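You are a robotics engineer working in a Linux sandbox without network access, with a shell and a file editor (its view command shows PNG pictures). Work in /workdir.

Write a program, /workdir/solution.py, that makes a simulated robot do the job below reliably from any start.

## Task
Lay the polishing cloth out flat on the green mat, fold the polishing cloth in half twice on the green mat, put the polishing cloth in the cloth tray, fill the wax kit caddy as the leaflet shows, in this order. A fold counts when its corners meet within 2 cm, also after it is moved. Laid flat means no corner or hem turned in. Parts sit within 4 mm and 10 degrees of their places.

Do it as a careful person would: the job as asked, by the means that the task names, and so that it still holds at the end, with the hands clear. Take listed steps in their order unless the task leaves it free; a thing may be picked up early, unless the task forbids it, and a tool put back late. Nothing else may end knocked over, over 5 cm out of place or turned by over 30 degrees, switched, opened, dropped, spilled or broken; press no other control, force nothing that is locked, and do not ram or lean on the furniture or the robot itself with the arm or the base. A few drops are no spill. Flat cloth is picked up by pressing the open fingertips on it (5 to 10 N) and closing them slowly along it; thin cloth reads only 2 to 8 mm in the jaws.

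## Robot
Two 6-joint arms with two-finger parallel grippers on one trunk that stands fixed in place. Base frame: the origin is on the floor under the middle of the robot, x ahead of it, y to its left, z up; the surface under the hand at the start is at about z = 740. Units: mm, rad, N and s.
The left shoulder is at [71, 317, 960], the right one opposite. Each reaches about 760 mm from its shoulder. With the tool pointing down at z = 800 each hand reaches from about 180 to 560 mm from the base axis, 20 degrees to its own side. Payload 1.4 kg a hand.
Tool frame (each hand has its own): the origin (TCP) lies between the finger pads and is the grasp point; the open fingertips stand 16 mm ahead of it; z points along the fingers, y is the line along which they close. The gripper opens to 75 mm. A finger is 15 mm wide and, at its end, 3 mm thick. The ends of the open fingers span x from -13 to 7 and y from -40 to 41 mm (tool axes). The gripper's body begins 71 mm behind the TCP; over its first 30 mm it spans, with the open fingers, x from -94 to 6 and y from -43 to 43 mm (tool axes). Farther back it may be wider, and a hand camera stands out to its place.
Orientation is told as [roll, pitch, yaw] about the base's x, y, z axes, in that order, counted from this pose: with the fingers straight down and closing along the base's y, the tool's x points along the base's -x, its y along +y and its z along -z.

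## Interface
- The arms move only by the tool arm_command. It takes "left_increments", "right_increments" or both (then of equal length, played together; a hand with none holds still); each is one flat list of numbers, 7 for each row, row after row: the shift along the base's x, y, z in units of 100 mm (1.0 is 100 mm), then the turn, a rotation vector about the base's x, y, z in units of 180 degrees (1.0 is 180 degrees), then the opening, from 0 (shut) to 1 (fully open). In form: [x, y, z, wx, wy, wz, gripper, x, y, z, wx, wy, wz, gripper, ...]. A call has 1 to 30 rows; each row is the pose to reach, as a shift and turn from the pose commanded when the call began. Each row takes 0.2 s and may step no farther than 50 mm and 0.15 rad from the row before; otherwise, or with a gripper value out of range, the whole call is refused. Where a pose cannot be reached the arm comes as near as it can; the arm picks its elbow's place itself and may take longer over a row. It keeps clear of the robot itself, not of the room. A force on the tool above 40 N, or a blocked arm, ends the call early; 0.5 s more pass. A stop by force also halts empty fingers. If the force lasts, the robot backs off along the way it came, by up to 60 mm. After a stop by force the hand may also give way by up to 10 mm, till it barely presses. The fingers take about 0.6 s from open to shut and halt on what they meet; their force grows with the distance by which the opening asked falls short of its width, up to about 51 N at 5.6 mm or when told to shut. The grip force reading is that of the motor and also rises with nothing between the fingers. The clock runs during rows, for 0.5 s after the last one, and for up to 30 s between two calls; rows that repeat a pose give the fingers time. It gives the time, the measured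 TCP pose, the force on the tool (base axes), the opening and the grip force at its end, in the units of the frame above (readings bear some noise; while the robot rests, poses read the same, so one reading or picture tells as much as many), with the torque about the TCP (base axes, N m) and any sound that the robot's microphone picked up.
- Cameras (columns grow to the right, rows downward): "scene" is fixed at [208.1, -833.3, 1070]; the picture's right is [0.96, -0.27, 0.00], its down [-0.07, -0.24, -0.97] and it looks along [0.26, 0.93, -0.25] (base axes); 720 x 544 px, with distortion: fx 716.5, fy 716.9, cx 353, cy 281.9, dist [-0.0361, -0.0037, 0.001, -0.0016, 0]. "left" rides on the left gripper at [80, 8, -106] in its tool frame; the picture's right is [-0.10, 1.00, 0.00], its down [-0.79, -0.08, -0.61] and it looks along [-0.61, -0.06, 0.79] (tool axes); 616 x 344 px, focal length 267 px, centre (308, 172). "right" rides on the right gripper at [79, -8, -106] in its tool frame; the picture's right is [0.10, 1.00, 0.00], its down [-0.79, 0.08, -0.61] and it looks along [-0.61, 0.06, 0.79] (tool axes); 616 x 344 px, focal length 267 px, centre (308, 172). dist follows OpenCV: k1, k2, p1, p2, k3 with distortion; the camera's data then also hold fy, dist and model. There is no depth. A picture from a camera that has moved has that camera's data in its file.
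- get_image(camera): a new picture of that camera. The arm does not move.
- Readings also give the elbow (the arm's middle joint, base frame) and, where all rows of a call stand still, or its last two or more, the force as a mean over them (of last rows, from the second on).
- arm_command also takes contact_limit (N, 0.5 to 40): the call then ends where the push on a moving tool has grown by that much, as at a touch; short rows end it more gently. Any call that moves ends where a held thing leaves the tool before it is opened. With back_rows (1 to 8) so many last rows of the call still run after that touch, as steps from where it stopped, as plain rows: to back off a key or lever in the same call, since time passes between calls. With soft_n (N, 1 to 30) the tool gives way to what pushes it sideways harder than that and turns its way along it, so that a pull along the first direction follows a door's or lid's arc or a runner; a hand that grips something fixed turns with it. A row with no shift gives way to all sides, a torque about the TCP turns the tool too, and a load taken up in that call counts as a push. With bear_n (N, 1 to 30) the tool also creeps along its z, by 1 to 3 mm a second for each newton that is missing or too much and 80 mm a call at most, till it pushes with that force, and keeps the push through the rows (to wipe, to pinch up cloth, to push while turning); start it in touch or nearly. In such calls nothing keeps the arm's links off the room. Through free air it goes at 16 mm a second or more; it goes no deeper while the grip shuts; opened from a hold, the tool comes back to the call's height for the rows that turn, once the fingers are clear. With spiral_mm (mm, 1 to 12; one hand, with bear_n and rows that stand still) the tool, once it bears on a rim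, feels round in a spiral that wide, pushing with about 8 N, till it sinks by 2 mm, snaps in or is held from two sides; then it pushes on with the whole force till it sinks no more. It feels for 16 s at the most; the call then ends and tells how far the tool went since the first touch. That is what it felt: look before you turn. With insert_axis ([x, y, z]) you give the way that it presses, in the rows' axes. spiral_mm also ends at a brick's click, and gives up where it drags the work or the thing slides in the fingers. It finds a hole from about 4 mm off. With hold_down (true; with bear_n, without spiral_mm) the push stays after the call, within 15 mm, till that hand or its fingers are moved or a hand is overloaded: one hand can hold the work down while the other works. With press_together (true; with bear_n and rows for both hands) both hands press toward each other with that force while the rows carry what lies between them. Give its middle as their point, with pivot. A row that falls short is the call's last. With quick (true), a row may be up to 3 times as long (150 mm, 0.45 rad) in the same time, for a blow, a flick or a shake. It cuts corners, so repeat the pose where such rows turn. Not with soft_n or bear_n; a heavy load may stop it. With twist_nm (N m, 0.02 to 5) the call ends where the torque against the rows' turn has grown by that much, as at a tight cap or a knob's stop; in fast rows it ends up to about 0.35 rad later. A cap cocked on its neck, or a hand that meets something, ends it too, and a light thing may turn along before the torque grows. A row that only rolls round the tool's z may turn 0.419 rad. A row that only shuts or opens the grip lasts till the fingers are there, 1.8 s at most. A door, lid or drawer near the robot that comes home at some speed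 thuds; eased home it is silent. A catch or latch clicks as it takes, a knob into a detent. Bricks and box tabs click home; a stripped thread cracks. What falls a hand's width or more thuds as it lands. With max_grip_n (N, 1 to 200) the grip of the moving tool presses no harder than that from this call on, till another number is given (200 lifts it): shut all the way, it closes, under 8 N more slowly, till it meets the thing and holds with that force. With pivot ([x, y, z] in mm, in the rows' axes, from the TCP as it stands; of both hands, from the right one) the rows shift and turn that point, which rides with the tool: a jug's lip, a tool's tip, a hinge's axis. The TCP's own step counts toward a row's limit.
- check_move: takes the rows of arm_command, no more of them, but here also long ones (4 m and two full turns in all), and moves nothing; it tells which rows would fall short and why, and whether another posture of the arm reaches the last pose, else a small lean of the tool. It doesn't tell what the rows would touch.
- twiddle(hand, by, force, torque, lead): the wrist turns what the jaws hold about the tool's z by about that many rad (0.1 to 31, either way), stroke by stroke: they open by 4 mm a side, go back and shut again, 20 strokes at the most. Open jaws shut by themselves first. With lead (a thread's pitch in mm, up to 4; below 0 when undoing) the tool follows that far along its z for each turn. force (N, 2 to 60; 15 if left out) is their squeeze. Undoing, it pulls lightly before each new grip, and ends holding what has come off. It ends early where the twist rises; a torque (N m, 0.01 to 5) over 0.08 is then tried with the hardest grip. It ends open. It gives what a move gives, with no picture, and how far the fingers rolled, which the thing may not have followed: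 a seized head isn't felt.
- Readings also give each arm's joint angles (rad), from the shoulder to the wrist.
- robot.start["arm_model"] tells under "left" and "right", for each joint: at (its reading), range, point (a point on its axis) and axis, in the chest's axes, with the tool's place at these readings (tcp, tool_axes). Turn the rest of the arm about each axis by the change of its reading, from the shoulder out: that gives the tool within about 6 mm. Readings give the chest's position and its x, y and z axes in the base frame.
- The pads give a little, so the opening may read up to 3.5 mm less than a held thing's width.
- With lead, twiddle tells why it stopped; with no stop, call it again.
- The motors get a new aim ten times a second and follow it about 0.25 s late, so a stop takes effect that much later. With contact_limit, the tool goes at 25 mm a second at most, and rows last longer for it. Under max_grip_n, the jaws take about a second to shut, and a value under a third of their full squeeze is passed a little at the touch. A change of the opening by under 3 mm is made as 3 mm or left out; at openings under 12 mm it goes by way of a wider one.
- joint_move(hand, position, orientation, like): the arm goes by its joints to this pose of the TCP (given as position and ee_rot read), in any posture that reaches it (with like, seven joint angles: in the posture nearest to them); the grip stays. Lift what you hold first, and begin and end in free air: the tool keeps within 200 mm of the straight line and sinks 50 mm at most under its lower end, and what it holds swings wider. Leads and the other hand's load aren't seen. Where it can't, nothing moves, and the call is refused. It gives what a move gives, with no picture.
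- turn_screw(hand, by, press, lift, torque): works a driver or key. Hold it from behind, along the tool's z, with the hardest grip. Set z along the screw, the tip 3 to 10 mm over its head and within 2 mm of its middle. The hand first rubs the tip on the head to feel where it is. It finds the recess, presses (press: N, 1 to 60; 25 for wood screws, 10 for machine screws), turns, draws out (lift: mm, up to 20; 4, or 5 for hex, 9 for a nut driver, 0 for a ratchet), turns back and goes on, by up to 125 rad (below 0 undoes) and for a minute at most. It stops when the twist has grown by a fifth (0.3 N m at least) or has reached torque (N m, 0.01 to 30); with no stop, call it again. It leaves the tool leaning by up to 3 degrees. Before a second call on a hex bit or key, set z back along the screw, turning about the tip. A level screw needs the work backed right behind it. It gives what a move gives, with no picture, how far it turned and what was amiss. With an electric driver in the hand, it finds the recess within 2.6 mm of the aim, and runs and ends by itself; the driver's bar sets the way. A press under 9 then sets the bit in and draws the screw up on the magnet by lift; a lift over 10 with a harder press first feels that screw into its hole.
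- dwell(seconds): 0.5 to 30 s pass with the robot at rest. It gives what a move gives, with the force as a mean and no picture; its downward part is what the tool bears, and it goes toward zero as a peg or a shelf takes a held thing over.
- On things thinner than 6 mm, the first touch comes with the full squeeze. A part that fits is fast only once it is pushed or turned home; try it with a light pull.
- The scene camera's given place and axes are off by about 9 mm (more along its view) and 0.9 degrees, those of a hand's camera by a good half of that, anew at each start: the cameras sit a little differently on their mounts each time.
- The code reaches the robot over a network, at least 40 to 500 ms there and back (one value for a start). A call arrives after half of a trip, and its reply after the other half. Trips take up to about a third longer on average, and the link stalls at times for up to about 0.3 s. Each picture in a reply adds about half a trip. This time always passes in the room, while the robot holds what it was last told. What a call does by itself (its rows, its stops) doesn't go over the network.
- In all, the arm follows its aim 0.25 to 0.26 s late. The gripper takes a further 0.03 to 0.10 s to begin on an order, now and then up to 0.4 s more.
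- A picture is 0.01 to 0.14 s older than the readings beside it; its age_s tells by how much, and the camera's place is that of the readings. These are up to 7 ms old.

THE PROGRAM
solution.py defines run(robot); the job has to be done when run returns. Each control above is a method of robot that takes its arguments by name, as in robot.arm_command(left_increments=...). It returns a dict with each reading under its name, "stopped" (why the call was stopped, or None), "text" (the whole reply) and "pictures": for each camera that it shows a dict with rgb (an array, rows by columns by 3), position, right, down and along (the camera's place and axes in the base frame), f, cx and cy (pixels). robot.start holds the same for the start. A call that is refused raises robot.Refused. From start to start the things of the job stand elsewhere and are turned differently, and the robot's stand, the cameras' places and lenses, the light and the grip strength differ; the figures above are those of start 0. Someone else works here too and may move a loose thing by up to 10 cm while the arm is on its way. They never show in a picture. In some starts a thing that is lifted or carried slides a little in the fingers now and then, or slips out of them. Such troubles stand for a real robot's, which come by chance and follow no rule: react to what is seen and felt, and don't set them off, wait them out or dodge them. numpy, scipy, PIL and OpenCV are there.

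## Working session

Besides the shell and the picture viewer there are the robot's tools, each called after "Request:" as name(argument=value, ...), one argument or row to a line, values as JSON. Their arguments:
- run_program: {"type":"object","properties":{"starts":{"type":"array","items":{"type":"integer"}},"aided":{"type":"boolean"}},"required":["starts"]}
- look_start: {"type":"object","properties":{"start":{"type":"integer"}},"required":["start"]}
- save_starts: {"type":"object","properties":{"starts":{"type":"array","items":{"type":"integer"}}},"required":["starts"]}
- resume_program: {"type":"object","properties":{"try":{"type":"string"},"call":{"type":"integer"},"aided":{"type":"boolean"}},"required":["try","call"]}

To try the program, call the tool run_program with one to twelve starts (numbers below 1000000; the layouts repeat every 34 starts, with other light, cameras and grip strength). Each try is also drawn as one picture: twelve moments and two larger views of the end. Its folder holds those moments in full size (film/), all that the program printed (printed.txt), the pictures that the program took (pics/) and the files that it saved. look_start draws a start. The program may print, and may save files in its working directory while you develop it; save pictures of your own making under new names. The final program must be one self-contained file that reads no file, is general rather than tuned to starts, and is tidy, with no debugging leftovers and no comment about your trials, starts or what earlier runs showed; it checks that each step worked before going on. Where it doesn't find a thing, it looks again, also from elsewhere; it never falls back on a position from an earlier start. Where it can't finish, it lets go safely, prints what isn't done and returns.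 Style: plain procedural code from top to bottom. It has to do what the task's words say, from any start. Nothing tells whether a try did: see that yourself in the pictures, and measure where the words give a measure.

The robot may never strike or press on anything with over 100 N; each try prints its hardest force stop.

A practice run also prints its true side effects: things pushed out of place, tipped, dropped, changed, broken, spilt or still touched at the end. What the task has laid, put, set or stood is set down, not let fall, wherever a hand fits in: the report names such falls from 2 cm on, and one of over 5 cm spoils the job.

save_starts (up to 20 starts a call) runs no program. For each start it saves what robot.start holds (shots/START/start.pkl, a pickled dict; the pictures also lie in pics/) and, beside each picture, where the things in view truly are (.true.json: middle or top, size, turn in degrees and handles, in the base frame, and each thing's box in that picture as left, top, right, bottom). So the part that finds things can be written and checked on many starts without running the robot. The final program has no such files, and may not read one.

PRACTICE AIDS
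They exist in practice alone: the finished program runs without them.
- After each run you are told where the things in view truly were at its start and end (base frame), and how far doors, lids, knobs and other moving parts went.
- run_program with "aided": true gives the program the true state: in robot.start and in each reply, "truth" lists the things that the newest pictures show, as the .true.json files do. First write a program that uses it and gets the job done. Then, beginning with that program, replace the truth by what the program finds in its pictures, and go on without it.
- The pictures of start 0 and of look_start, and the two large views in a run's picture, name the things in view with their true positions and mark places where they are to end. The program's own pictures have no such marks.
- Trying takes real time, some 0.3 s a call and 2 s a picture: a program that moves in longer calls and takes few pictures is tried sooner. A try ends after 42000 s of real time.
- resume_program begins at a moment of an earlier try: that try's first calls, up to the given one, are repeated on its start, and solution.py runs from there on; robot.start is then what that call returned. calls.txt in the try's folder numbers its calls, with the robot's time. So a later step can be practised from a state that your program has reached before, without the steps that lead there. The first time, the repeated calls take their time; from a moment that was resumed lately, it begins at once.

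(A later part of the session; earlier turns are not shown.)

```bash
cd /workdir && ls -la . src dev runs 2>/dev/null | head -100
```

```text
.:
total 116
drwxr-xr-x 10 agent agent  4096 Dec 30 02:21 .
drwxr-xr-x 22 root  root   4096 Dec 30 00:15 ..
drwxr-xr-x  2 agent agent  4096 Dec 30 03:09 __pycache__
drwxr-xr-x  2 agent agent  4096 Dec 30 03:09 dev
drwxr-xr-x  2 agent agent  4096 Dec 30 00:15 pics
drwxr-xr-x 31 agent agent  4096 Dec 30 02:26 runs
drwxr-xr-x 36 agent agent  4096 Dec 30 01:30 shots
-rw-r--r--  1 agent agent 69831 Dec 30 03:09 solution.py
drwxr-xr-x  2 agent agent  4096 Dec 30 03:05 src
drwxr-xr-x  3 agent agent  4096 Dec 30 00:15 start0
drwxr-xr-x  2 agent agent  4096 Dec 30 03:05 view

dev:
total 128
drwxr-xr-x  2 agent agent 4096 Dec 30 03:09 .
drwxr-xr-x 10 agent agent 4096 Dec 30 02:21 ..
-rw-r--r--  1 agent agent  349 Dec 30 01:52 build.py
-rw-r--r--  1 agent agent 3614 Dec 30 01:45 cal1.py
-rw-r--r--  1 agent agent 1914 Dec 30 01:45 cal2.py
-rw-r--r--  1 agent agent 2246 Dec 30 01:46 cal3.py
-rw-r--r--  1 agent agent 1071 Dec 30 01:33 e1.py
-rw-r--r--  1 agent agent 1231 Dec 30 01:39 e2.py
-rw-r--r--  1 agent agent  379 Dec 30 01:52 e3.py
-rw-r--r--  1 agent agent 3684 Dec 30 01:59 e4.py
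-rw-r--r--  1 agent agent  289 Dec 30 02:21 e5.py
-rw-r--r--  1 agent agent 1966 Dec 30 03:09 e6.py
-rw-r--r--  1 agent agent 2349 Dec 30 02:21 fake.py
-rw-r--r--  1 agent agent  870 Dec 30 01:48 fric.py
-rw-r--r--  1 agent agent  800 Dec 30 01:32 kin.py
-rw-r--r--  1 agent agent 2309 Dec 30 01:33 lib0.py
-rw-r--r--  1 agent agent 4724 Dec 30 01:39 lib1.py
-rw-r--r--  1 agent agent 2516 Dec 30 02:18 load.py
-rwxr-xr-x  1 agent agent  143 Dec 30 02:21 mk.sh
-rw-r--r--  1 agent agent  662 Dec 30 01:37 mont.py
-rw-r--r--  1 agent agent  611 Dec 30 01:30 summary.py
-rw-r--r--  1 agent agent 1043 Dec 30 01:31 summary2.py
-rw-r--r--  1 agent agent  866 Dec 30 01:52 t1.py
-rw-r--r--  1 agent agent  670 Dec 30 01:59 t2.py
-rw-r--r--  1 agent agent 1035 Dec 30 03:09 t3.py
-rw-r--r--  1 agent agent  873 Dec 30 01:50 tips.py
-rw-r--r--  1 agent agent  545 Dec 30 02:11 v1.py
-rw-r--r--  1 agent agent  254 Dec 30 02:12 v2.py
-rw-r--r--  1 agent agent  736 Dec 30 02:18 v3.py
-rw-r--r--  1 agent agent  993 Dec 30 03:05 v4.py
-rw-r--r--  1 agent agent  757 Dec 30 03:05 v5.py

runs:
total 124
drwxr-xr-x 31 agent agent 4096 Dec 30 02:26 .
drwxr-xr-x 10 agent agent 4096 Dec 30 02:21 ..
drwxr-xr-x  4 agent agent 4096 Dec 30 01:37 003_start0
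drwxr-xr-x  4 agent agent 4096 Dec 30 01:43 004_start0
drwxr-xr-x  4 agent agent 4096 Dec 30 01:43 004_start4
drwxr-xr-x  4 agent agent 4096 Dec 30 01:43 004_start6
drwxr-xr-x  4 agent agent 4096 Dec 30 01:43 004_start9
drwxr-xr-x  4 agent agent 4096 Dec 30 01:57 005_start1
drwxr-xr-x  4 agent agent 4096 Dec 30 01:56 005_start2
drwxr-xr-x  4 agent agent 4096 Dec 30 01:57 005_start22
drwxr-xr-x  4 agent agent 4096 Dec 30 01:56 005_start7
drwxr-xr-x  4 agent agent 4096 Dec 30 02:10 006_start0
drwxr-xr-x  4 agent agent 4096 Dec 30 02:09 006_start1
drwxr-xr-x  4 agent agent 4096 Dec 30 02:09 006_start2
drwxr-xr-x  4 agent agent 4096 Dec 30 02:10 006_start3
drwxr-xr-x  4 agent agent 4096 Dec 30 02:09 006_start4
drwxr-xr-x  4 agent agent 4096 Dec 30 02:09 006_start5
drwxr-xr-x  4 agent agent 4096 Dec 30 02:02 006_start6
drwxr-xr-x  4 agent agent 4096 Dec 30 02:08 006_start7
drwxr-xr-x  4 agent agent 4096 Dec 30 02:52 007_start0
drwxr-xr-x  4 agent agent 4096 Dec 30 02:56 007_start1
drwxr-xr-x  4 agent agent 4096 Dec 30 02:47 007_start12
drwxr-xr-x  4 agent agent 4096 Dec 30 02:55 007_start2
drwxr-xr-x  4 agent agent 4096 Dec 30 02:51 007_start22
drwxr-xr-x  4 agent agent 4096 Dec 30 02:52 007_start27
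drwxr-xr-x  4 agent agent 4096 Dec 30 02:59 007_start3
drwxr-xr-x  4 agent agent 4096 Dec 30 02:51 007_start4
drwxr-xr-x  4 agent agent 4096 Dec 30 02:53 007_start5
drwxr-xr-x  4 agent agent 4096 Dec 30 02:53 007_start6
drwxr-xr-x  4 agent agent 4096 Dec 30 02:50 007_start7
drwxr-xr-x  4 agent agent 4096 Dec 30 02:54 007_start9

src:
total 88
drwxr-xr-x  2 agent agent  4096 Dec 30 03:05 .
drwxr-xr-x 10 agent agent  4096 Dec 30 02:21 ..
-rw-r--r--  1 agent agent  9578 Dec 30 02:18 p1_model.py
-rw-r--r--  1 agent agent 15494 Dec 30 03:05 p2_motion.py
-rw-r--r--  1 agent agent 16624 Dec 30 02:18 p3_sight.py
-rw-r--r--  1 agent agent  3738 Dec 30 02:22 p4_cloth_sight.py
-rw-r--r--  1 agent agent 10590 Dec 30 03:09 p5_cloth.py
-rw-r--r--  1 agent agent  2091 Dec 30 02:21 x_dev.py
-rw-r--r--  1 agent agent  9750 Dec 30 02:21 x_layouts.py
```

```bash
cd /workdir && cat src/p1_model.py src/p2_motion.py
```

```text
"""Spread, fold and stow the polishing cloth, then fill the wax kit caddy.

Lengths are in mm and angles in rad, in the base frame. Poses are true poses: the errors of
the arms and of the hand cameras are estimated from the mat, the caddy and the fingertips.
"""
import itertools
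import pickle, time  #DEV

import cv2
import numpy as np
from scipy.ndimage import gaussian_filter1d, minimum_filter1d
from scipy.optimize import least_squares
from scipy.spatial.transform import Rotation

DEG = np.pi / 180
UP = np.array([0.0, 0.0, 1.0])
HANDS = ("left", "right")
OTHER = {"left": "right", "right": "left"}

# The robot.
SHOULDER = {"left": np.array([60.0, 300.0, 960.0]), "right": np.array([60.0, -300.0, 960.0])}
UPPER_ARM, FOREARM, FOREARM_BEND = 264.0, np.hypot(245, 60), np.arctan2(60, 245)
WRIST_TO_TCP = np.array([44.0, 0.0, 166.3])
TOOL_DOWN = np.diag([-1.0, 1.0, -1.0])
JOINT_LOW = np.array([-2.5, -1.536, 0.035, -1.536, -1.536, -2.059])
JOINT_HIGH = np.array([2.5, 2.059, 3.054, 1.536, 1.536, 2.059])
LINK_MASS = np.array([0.15, 1.47, 0.98, 0.47, 0.4, 0.7])
FRICTION_LAG = np.array([0.22, 0.42, 0.55, 0.40, 0.45, 0.40]) * DEG
GEAR_PLAY = np.array([0.15, 0.04, 0.02, 0.02, 0.07, 0.05]) * DEG
FULL_OPENING = 75.0
TIP_AHEAD = 16.0
# A finger from its tip on: z in the tool frame, x of its curved back, its thickness.
FINGER_PROFILE = np.array([[16, -6.5, 3], [5, -15, 4.6], [-5, -22.3, 6.5], [-12, -26, 8.2], [-26, -36, 14],
                           [-40, -49, 20], [-52, -66, 23], [-63, -94, 24]])

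# Errors of one arm: joint offsets, sag per N m, play under gravity, shift and lean of its
# foot, shift and turn of its camera. Both arms, the mat and the caddy share one estimate.
OFFSET, SAG, PLAY = slice(0, 6), slice(6, 12), slice(12, 18)
SHIFT, LEAN, CAMERA_SHIFT, CAMERA_TURN = slice(18, 21), slice(21, 24), slice(24, 27), slice(27, 30)
ERROR_MEAN = np.r_[np.zeros(6), np.array([0, .03, .1, .2, 0, 0, 0, 0, 0, .1, .1, .35]) * DEG, np.zeros(12)]
ERROR_SPREAD = np.r_[np.array([.7, 1, 1.5, 2, 2, 2.5, 0, .1, .15, .4, .3, 0, 0, .05, .08, .2, .15, .3]) * DEG,
                     7, 3, 3, .3 * DEG, .6 * DEG, 0, 3.5, 3.5, 3.5, np.full(3, .45 * DEG)]
SLOTS = {"left": slice(0, 30), "right": slice(30, 60), "mat": slice(60, 63), "caddy": slice(63, 66)}

# The things of the job.
TABLE_Z, MAT_Z = 740.0, 743.0
MAT_HALF = np.array([180.0, 210.0])
CLOTH_HALF = np.array([140.0, 170.0])

state = {}


class GiveUp(Exception):
    """The job cannot be carried on."""


def log(*words):  #DEV
    with np.printoptions(precision=1, suppress=True, linewidth=200), open("log.txt", "a") as f:  #DEV
        print("%6.1f %5d" % (state["reading"]["time_s"], time.time() - state["t0"]), *words, file=f)  #DEV


# ---------------------------------------------------------------- geometry

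def turn(axis, angle):
    """Rotation matrices about the x (0), y (1) or z (2) axis."""
    angle = np.asarray(angle, float)
    matrix = np.zeros(angle.shape + (3, 3))
    i, j = (axis + 1) % 3, (axis + 2) % 3
    matrix[..., axis, axis] = 1
    matrix[..., i, i] = matrix[..., j, j] = np.cos(angle)
    matrix[..., j, i] = np.sin(angle)
    matrix[..., i, j] = -np.sin(angle)
    return matrix


def spun(vector):
    return Rotation.from_rotvec(vector).as_matrix()


def turn_between(first, second):
    return Rotation.from_matrix(second @ first.T).as_rotvec()


def apply(matrix, vector):
    return np.einsum("...ij,...j->...i", matrix, vector)


def length(vector):
    return np.linalg.norm(vector, axis=-1)


def unit(vector):
    vector = np.asarray(vector, float)
    return vector / (length(vector)[..., None] + 1e-9)


def bearing(vector):
    return np.arctan2(vector[..., 1], vector[..., 0])


def wrapped(angle):
    return (angle + np.pi) % (2 * np.pi) - np.pi


def across(vector):
    return np.stack([-vector[..., 1], vector[..., 0]], -1)


def at_height(xy, z):
    xy = np.asarray(xy, float)[..., :2]
    return np.concatenate([xy, np.broadcast_to(np.asarray(z, float)[..., None], xy.shape[:-1] + (1,))], -1)


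def combinations(*choices):
    """One flat array for each argument, together holding every combination."""
    return [grid.ravel() for grid in np.meshgrid(*choices, indexing="ij")]


def tool_turn(yaw, tilt=0.0, side=0.0, spin=0.0):
    """Tool axes: fingers down and facing yaw, then tilted forward, to the side, and spun."""
    return turn(2, yaw) @ turn(1, -np.asarray(tilt)) @ turn(0, side) @ turn(2, spin) @ TOOL_DOWN


# ---------------------------------------------------------------- arm model

def chain(hand, q):
    """Joint places, joint axes, TCP and tool axes of a flawless arm."""
    frame = turn(2, q[..., 0])
    place = SHOULDER[hand] + np.zeros(q.shape[:-1] + (3,))
    places, axes = [place], [frame[..., 2]]
    steps = (((20, 0, 0), 1, 0), ((0, 0, UPPER_ARM), 1, np.pi / 2), ((245, 0, 60), 1, np.pi / 2),
             ((0, 0, -74), 0, 0), ((0, 0, 0), 2, 0))
    for joint, (link, axis, zero) in enumerate(steps, 1):
        place = place + frame @ np.array(link, float)
        frame = frame @ turn(axis, q[..., joint] - zero)
        places.append(place)
        axes.append(frame[..., axis])
    frame = frame @ TOOL_DOWN
    return np.stack(places, -2), np.stack(axes, -2), place + frame @ WRIST_TO_TCP, frame


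def solve_chain(hand, position, axes):
    """Joint angles of a flawless arm; not a number where the pose is too far."""
    wrist = position - axes @ WRIST_TO_TCP - SHOULDER[hand]
    heading = bearing(wrist)
    rest = turn(2, -heading) @ axes @ TOOL_DOWN
    pitch = np.arctan2(rest[..., 0, 2], rest[..., 2, 2])
    out = length(wrist[..., :2]) - 20 + 74 * np.sin(pitch)
    up = wrist[..., 2] + 74 * np.cos(pitch)
    span = np.hypot(out, up)
    with np.errstate(invalid="ignore"):
        shoulder = np.arctan2(out, up) - np.arccos((UPPER_ARM ** 2 + span ** 2 - FOREARM ** 2) / (2 * UPPER_ARM * span))
        elbow = np.arccos((span ** 2 - UPPER_ARM ** 2 - FOREARM ** 2) / (2 * UPPER_ARM * FOREARM)) + FOREARM_BEND
    return np.stack([heading, shoulder, elbow, pitch - shoulder - elbow + np.pi,
                     -np.arcsin(np.clip(rest[..., 1, 2], -1, 1)), np.arctan2(rest[..., 1, 0], rest[..., 1, 1])], -1)


def gravity_torque(hand, q):
    places, axes, _, tool = chain(hand, q)
    centres = (places + np.concatenate([places[..., 1:, :], places[..., 5:, :]], -2)) / 2
    centres[..., 5, :] += tool @ np.array([5.0, 0.0, 70.0])
    weight = 9.81e-3 * LINK_MASS[:, None]
    moment = np.flip(np.cumsum(np.flip(weight * centres, -2), -2), -2) - np.cumsum(weight[::-1], 0)[::-1] * places
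    return np.sum(np.cross(UP, moment) * axes, -1)


def errors_of(name):
    return state["estimate"][SLOTS[name]]


def joint_error(hand, q):
    errors, torque = errors_of(hand), gravity_torque(hand, q)
    return errors[OFFSET] + errors[SAG] * torque + errors[PLAY] * np.tanh(torque / 0.05)


def true_pose(hand, q, sense=0.0):
    """Where the tool is when the motors read q; sense is the way that each joint last went."""
    errors = errors_of(hand)
    _, _, position, axes = chain(hand, q + joint_error(hand, q) - GEAR_PLAY * sense)
    lean = spun(errors[LEAN])
    return SHOULDER[hand] + errors[SHIFT] + (position - SHOULDER[hand]) @ lean.T, lean @ axes


def motor_angles(hand, position, axes):
    errors = errors_of(hand)
    lean = spun(errors[LEAN])
    q = solve_chain(hand, SHOULDER[hand] + (position - SHOULDER[hand] - errors[SHIFT]) @ lean, lean.T @ axes)
    return q - joint_error(hand, q - errors[OFFSET])


def slack(q):
    """How far the joints are from their ends and the arm from being stretched; below 0 is out of reach."""
    ends = np.minimum(q - JOINT_LOW, JOINT_HIGH - q).min(-1) - 0.035
    return np.nan_to_num(np.minimum(ends, (q[..., 2] - FOREARM_BEND - 0.3) / 2), nan=-1.0)


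def camera_pose(hand, position, axes):
    errors, (place, turned) = errors_of(hand), state["mount"][hand]
    return position + axes @ (place + errors[CAMERA_SHIFT]), axes @ spun(errors[CAMERA_TURN]) @ turned


def read_angles(hand):
    angles, sign = state["reading"][hand + "_joint angles"], 1 if hand == "left" else -1
    return np.array([-sign * angles[0], angles[1], angles[3], angles[4], sign * (angles[5] - np.pi / 2), sign * angles[6]])


def read_sense(hand):
    return np.tanh((state["aim"][hand] - read_angles(hand)) / 0.004)


def tool_pose(hand):
    return true_pose(hand, read_angles(hand), read_sense(hand))


def jaw_width(hand):
    return state["reading"][hand + "_grip_width"]


def wake(robot):
    """Take over the start readings; nothing is known yet of the room."""
    state.clear()
    state.update(robot=robot, reading=robot.start, aim={}, goal={}, sense={}, grip={}, mount={}, lens={},
                 holding={}, parts={}, fixtures={}, pictures=[])
    state["t0"] = time.time()  #DEV
    state["estimate"] = np.r_[ERROR_MEAN, ERROR_MEAN, np.zeros(6)]
    state["doubt"] = np.diag(np.r_[ERROR_SPREAD, ERROR_SPREAD, np.zeros(6)] ** 2)
    for hand in HANDS:
        q, picture = read_angles(hand), robot.start["pictures"][hand]
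        _, _, position, axes = chain(hand, q)
        state["aim"][hand], state["goal"][hand], state["sense"][hand] = q, q, np.zeros(6)
        state["grip"][hand] = jaw_width(hand)
        state["mount"][hand] = (axes.T @ (picture["position"] - position), axes.T @ given_axes(picture))
        state["lens"][hand] = (picture["f"], np.array([picture["cx"], picture["cy"]]), picture["rgb"].shape[1::-1])


def given_axes(picture):
    return Rotation.from_matrix(np.array([picture["right"], picture["down"], picture["along"]]).T).as_matrix()


# ---------------------------------------------------------------- clearance

def hand_points(opening):
    """Points on the fingers, the gripper's body and the camera's stick, in the tool frame."""
    points = []
    for z, back, thick in FINGER_PROFILE:
        for x, side in itertools.product(np.linspace(6, back, 2 + int(6 - back) // 22), (-1, 1)):
            points += [(x, side * opening / 2, z), (x, side * (opening / 2 + thick * (1 - (6 - x) / 170)), z)]
    points += itertools.product((-94, -69, -44, -19, 6), (-47, -24, 0, 24, 47), (-71, -98))
    points += [(x, 0, -112) for x in (20, 40, 60)]
    points += itertools.product((70, 102), (-19, 19), (-98, -128))
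    return np.array(points, float)


def arm_balls(hand, q):
    """Centres and radii of balls that cover the wrist and the two long links."""
    places, _, position, axes = chain(hand, q + errors_of(hand)[OFFSET])
    shoulder, elbow, knuckle, wrist = (places[..., k, :] for k in (1, 2, 3, 4))
    centres = [wrist + axes[..., 2] * 40, wrist, (wrist + knuckle) / 2, knuckle]
    centres += [elbow + (knuckle - elbow) * k / 4 for k in range(4)] + [(shoulder + elbow) / 2]
    return np.stack(centres, -2) + errors_of(hand)[SHIFT], np.array([36, 52, 52, 42, 45, 40, 40, 40, 45.0])


def box_distance(points, box):
    centre, axes, half = box
    beyond = np.abs((points - centre) @ axes) - half
    return length(np.maximum(beyond, 0)) + np.minimum(beyond.max(-1), 0)


def post_distance(points, xy, radius, top):
    out, up = length(points[..., :2] - xy) - radius, points[..., 2] - top
    return np.hypot(np.maximum(out, 0), np.maximum(up, 0)) + np.minimum(np.maximum(out, up), 0)


def room_distance(points, ignore=()):
    """Distance from points to the nearest thing that stands on the table or belongs to the robot's trunk."""
    nearest = box_distance(points, (np.array([-20.0, 0, 875]), np.eye(3), np.array([150.0, 400, 45])))
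    nearest = np.minimum(nearest, post_distance(points, np.array([-40.0, 0]), 60, 1700))
    for name, box in state["fixtures"].items():
        if name not in ignore:
            nearest = np.minimum(nearest, box_distance(points, box))
    for name, part in state["parts"].items():
        if name not in ignore:
            for radius, height in part["shape"]:
                nearest = np.minimum(nearest, post_distance(points, part["xy"], radius, part["foot"] + height))
    return nearest


def clearance(hand, q, opening, ignore=(), other=None):
    """Least gap between an arm at q and the room or the other arm; the fingertips may touch the table."""
    position, axes = true_pose(hand, q)
    model = hand_points(opening)
    points = position[..., None, :] + model @ np.swapaxes(axes, -1, -2)
    centres, radii = arm_balls(hand, q)
    gap = np.minimum(room_distance(points, ignore).min(-1), (room_distance(centres[..., :8, :], ignore) - radii[:8]).min(-1))
    gap = np.minimum(gap, points[..., model[:, 2] < -30, 2].min(-1) - TABLE_Z)
    if "arm" not in ignore:
        other = state["goal"][OTHER[hand]] if other is None else other
        gap = np.minimum(gap, arms_gap(hand, q, other))
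    return np.nan_to_num(gap, nan=-99.0)


def arms_gap(hand, q, other):
    balls = []
    for name, angles in ((hand, q), (OTHER[hand], other)):
        centres, radii = arm_balls(name, angles)
        position, axes = true_pose(name, angles)
        extra = np.array([[-44, 0, -75], [-5, 0, -45], [0, 0, -5], [84, 0, -112], [40, 0, -112.0]])
        balls.append((np.concatenate([centres, position[..., None, :] + extra @ np.swapaxes(axes, -1, -2)], -2),
                      np.r_[radii, 68, 52, 30, 24, 15]))
    (mine, my_radii), (theirs, their_radii) = balls
    return (length(mine[..., :, None, :] - theirs[..., None, :, :]) - my_radii[:, None] - their_radii).min((-1, -2))


# ---------------------------------------------------------------- motion

def goal_pose(hand):
    return true_pose(hand, state["goal"][hand])


def straight(first, second, count):
    """Poses on the line from one pose to another, without the first."""
    share = np.arange(1, count + 1)[:, None] / count
    return first[0] + share * (second[0] - first[0]), spun(share * turn_between(first[1], second[1])) @ first[1]


def line_rows(hand, start, position, axes, step):
    first = true_pose(hand, start)
    count = max(length(position - first[0]) / step, length(turn_between(first[1], axes)) / min(0.12, step / 120))
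    return motor_angles(hand, *straight(first, (position, axes), int(np.ceil(count + 1e-6))))


def joint_rows(hand, start, end, step):
    shares = np.linspace(0, 1, 41)
    effort = np.r_[0, np.cumsum(row_effort(hand, start + shares[:, None] * (end - start), step, 0.12) + 1e-9)]
    shares = np.interp(np.linspace(0, effort[-1], int(np.ceil(effort[-1])) + 1)[1:], effort, shares)
    return start + shares[:, None] * (end - start)


def play(paths, grips=None, rest=0, **options):
    """Run rows of motor angles, for one hand or both. Tells whether all of them were carried out."""
    grips = grips or {}
    count = rest + max([len(rows) for rows in paths.values()] + [np.size(grip) for grip in grips.values()])
    tracks, pieces = {}, np.ones(count, int)
    for hand in set(paths) | set(grips):
        rows, grip = np.reshape(paths.get(hand, state["goal"][hand]), (-1, 6)), np.atleast_1d(grips.get(hand, state["grip"][hand]))
        if np.isnan(rows).any():
            raise GiveUp("a pose is out of reach")
        aims = led_by_friction(hand, rows[np.minimum(np.arange(count), len(rows) - 1)])
        tracks[hand] = aims, grip[np.minimum(np.arange(count), len(grip) - 1)]
        pieces = np.maximum(pieces, np.ceil(row_effort(hand, aims, 47.0, 0.14)).astype(int))
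    marks = np.concatenate([row + np.arange(1, number + 1) / number for row, number in enumerate(pieces)])
    for begin in range(0, len(marks), 30):
        increments = {}
        for hand, (aims, grip) in tracks.items():
            chunk = marks[begin:begin + 30]
            rows = np.stack([np.interp(chunk, np.arange(count + 1), column) for column in aims.T], -1)
            increments[hand + "_increments"] = to_increments(hand, rows, grip[np.ceil(chunk).astype(int) - 1])
        reading = state["reading"] = state["robot"].arm_command(**increments, **options)
        for hand in tracks:  #DEV
            log(" ", hand, len(increments[hand + "_increments"]) // 7, "rows to", goal_pose(hand)[0], "off", tool_pose(hand)[0] - goal_pose(hand)[0], "F", reading[hand + "_force"], "w", jaw_width(hand), reading["stopped"] or "", [(k, v) for k, v in reading.items() if not k.startswith(("left_", "right_", "chest", "time", "text", "pictures", "stopped", "truth", "left joints", "right joints"))] or "")  #DEV
        if reading["stopped"] or any("out of reach" in key for key in reading):
            log("  TEXT", [line for line in reading["text"].splitlines() if not line.startswith(("left_", "right_", "chest", "time", "left joints", "right joints"))])  #DEV
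            for hand in tracks:
                state["goal"][hand] = state["aim"][hand] = read_angles(hand)
                state["sense"][hand] = np.zeros(6)
            return False
    return True


def row_effort(hand, rows, step, swing):
    """The steps from row to row, as shares of the longest allowed shift or turn."""
    _, _, positions, axes = chain(hand, rows)
    turns = Rotation.from_matrix(axes[1:] @ np.swapaxes(axes[:-1], 1, 2)).magnitude()
    return np.maximum(length(np.diff(positions, axis=0)) / step, turns / swing)


def led_by_friction(hand, rows):
    """The aims for the motors, from the present one on: each joint is led by as much as friction holds it back."""
    aims = [state["aim"][hand]]
    for q in rows:
        moved = np.any(q != state["goal"][hand])
        state["sense"][hand] = np.clip(state["sense"][hand] + (q - state["goal"][hand]) / 0.003, -1, 1)
        state["goal"][hand] = q
        aims.append(q + FRICTION_LAG * state["sense"][hand] if moved else aims[-1])
    return np.array(aims)


def to_increments(hand, aims, grips):
    _, _, origin, origin_axes = chain(hand, state["aim"][hand])
    _, _, positions, axes = chain(hand, aims)
    state["aim"][hand], state["grip"][hand] = aims[-1], grips[-1]
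    rows = np.c_[(positions - origin) / 100, turn_between(origin_axes, axes) / np.pi, np.clip(np.divide(grips, FULL_OPENING), 0, 1)]
    return rows.ravel().tolist()


def slide(hand, position, axes=None, step=25.0, grip=None, **options):
    """Move the tool on a straight line."""
    axes = goal_pose(hand)[1] if axes is None else axes
    rows = line_rows(hand, state["goal"][hand], np.asarray(position, float), axes, step)
    return play({hand: rows}, None if grip is None else {hand: grip}, **options)


def settle(hands, within=1.5, tries=2):
    """Push the joints that friction has left short of their goal."""
    for _ in range(tries):
        increments = {}
        for hand in hands:
            if length(tool_pose(hand)[0] - goal_pose(hand)[0]) > within:
                q, aim = read_angles(hand), state["aim"][hand]
                missing = state["goal"][hand] + GEAR_PLAY * read_sense(hand) - q
                way = np.sign(missing)
                pushed = q + missing + way * np.maximum(FRICTION_LAG * 0.8, way * (aim - q))
                pushed = np.where(np.abs(missing) > 0.1 * DEG, pushed, aim)
                pushed = state["goal"][hand] + np.clip(pushed - state["goal"][hand], -2 * DEG, 2 * DEG)
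                increments[hand + "_increments"] = to_increments(hand, pushed[None], [state["grip"][hand]])
        if not increments:
            return
        state["reading"] = state["robot"].arm_command(**increments)
        log("  settle", [tool_pose(hand)[0] - goal_pose(hand)[0] for hand in hands])  #DEV


def raised(hand, q, rise):
    """The posture that holds the tool higher, tilted outward as far as the wrist needs; or None."""
    position, axes = true_pose(hand, q)
    outward = np.array([np.cos(q[0]), np.sin(q[0]), 0.0])
    tilt, back = combinations(np.arange(0, 70, 6) * DEG, np.array([0.0, 25, 50, -25]))
    options = motor_angles(hand, position + rise * UP - back[:, None] * outward, spun(tilt[:, None] * np.cross(outward, UP)) @ axes)
    cost = np.where(slack(options) > 0.01, tilt + np.abs(back) / 60, np.inf)
    return options[np.argmin(cost)] if np.isfinite(cost.min()) else None


def route(hand, end, opening, ignore=(), step=42.0, load=None):
    """Rows to a posture that keep clear of the room: direct if possible, else over the top."""
    start = state["goal"][hand]

    def gaps(rows):
        gap = clearance(hand, rows, opening, ignore)
        position, axes = true_pose(hand, rows)
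        gap = np.minimum(gap, position[:, 2] - MAT_Z)
        if load is not None:
            points = position[:, None] + load @ np.swapaxes(axes, 1, 2)
            gap = np.minimum(gap, np.minimum(room_distance(points, ignore), points[..., 2] - TABLE_Z).min(-1))
        return gap

    first, last = gaps(np.array([start, end]))
    best, best_score = None, -np.inf
    for rise_start, rise_end in sorted(itertools.product((0, 50, 110, 180), repeat=2), key=sum):
        stops = [start, raised(hand, start, rise_start) if rise_start else start, raised(hand, end, rise_end) if rise_end else end, end]
        if any(stop is None for stop in stops):
            continue
        legs = [(a, b) for a, b in zip(stops, stops[1:]) if a is not b]
        fine = np.vstack([joint_rows(hand, a, b, 14.0) for a, b in legs])
        way = np.cumsum(length(np.diff(true_pose(hand, np.vstack([start, fine]))[0], axis=0)))
        wanted = np.minimum(25, np.minimum(first - 2 + 0.2 * way, last - 2 + 0.2 * (way[-1] - way)))
        score = (gaps(fine) - wanted).min()
        if score > best_score:
            best, best_score = legs, score
        if score >= 0:
            break
    if best_score < -15:
        return None
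    return np.vstack([joint_rows(hand, a, b, step) for a, b in best])


def leaning(hand, position, axes):
    """Tilt, side tilt and spin of the tool, counted from the way that the arm reaches."""
    rest = turn(2, -bearing(position - SHOULDER[hand])) @ axes @ TOOL_DOWN
    return np.array([-np.arctan2(rest[0, 2], rest[2, 2]), -np.arcsin(rest[1, 2]), np.arctan2(rest[1, 0], rest[1, 1])])


def carry_rows(hand, positions, end=None):
    """Rows that take the TCP through the positions to the leaning end, tilted outward as far as the arm needs; or None."""
    first = leaning(hand, *goal_pose(hand))
    end = np.array([0, 0, np.clip(first[2], -1.6, 1.6)]) if end is None else end
    tilt, side, spin = np.linspace(first, end, len(positions) + 1)[1:].T[..., None]
    extra = np.arange(-60, 96, 2.5) * DEG
    options = motor_angles(hand, positions[:, None], tool_turn(bearing(positions - SHOULDER[hand])[:, None], tilt + extra, side, spin))
    gap = clearance(hand, options, 10.0, ("arm",))
    cost = np.where((slack(options) > 0) & (gap > 0), extra ** 2 + (np.maximum(20 - gap, 0) / 10) ** 2, np.inf)
    cost[-1] *= 20
    jump = 0.03 * (np.arange(len(extra))[:, None] - np.arange(len(extra))) ** 2
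    total, came_from = jump[np.argmin(np.abs(extra))] + cost[0], []
    for row_cost in cost[1:]:
        came_from.append(np.argmin(total + jump, 1))
        total = np.min(total + jump, 1) + row_cost
    chosen = [int(np.argmin(total))]
    if not np.isfinite(total[chosen[0]]):
        return None
    for links in came_from[::-1]:
        chosen.append(links[chosen[-1]])
    return options[np.arange(len(positions)), chosen[::-1]]


def carry(ways, step=28.0, ends=None, **options):
    """Take one hand or both along their points, in step with each other."""
    ways = {hand: np.vstack([goal_pose(hand)[0], way]) for hand, way in ways.items()}
    legs = np.max([length(np.diff(way, axis=0)) for way in ways.values()], 0)
    along = np.r_[0, np.cumsum(legs + 1e-6)]
    marks = np.linspace(0, along[-1], int(np.ceil(along[-1] / step)) + 1)[1:]
    paths = {}
    for hand, way in ways.items():
        paths[hand] = carry_rows(hand, np.stack([np.interp(marks, along, column) for column in way.T], -1), (ends or {}).get(hand))
        if paths[hand] is None:
            log("NO WAY", hand, way.round().tolist(), leaning(hand, *goal_pose(hand)) / DEG)  #DEV
            raise GiveUp("the %s hand cannot carry the cloth that way" % hand)
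    return play(paths, **options)


def facing(hand, position, yaw):
    """The upright leaning that comes nearest to facing yaw at this position."""
    return np.array([0, 0, np.clip(wrapped(yaw - bearing(position - SHOULDER[hand])), -1.75, 1.75)])


def travel(hand, end, grip=None, ignore=(), step=42.0, load=None):
    """Go to a posture through free air."""
    opening = state["grip"][hand] if grip is None else grip
    rows = route(hand, end, max(opening, jaw_width(hand)), ignore, step, load)
    if rows is None and OTHER[hand] not in state["holding"]:
        park(OTHER[hand])
        rows = route(hand, end, max(opening, jaw_width(hand)), ignore, step, load)
    if rows is None:
        raise GiveUp("there is no free way for the %s arm" % hand)
    return play({hand: rows}, {hand: opening})


def park(hand):
    """Fold an arm away, high up on its own side."""
    sign = 1 if hand == "left" else -1
    q = np.array([sign * 0.75, -0.15, 1.65, 1.35, 0.0, 0.0])
    if np.abs(state["goal"][hand] - q).max() > 0.05:
        rows = route(hand, q, jaw_width(hand))
        if rows is not None:
            play({hand: rows})
```

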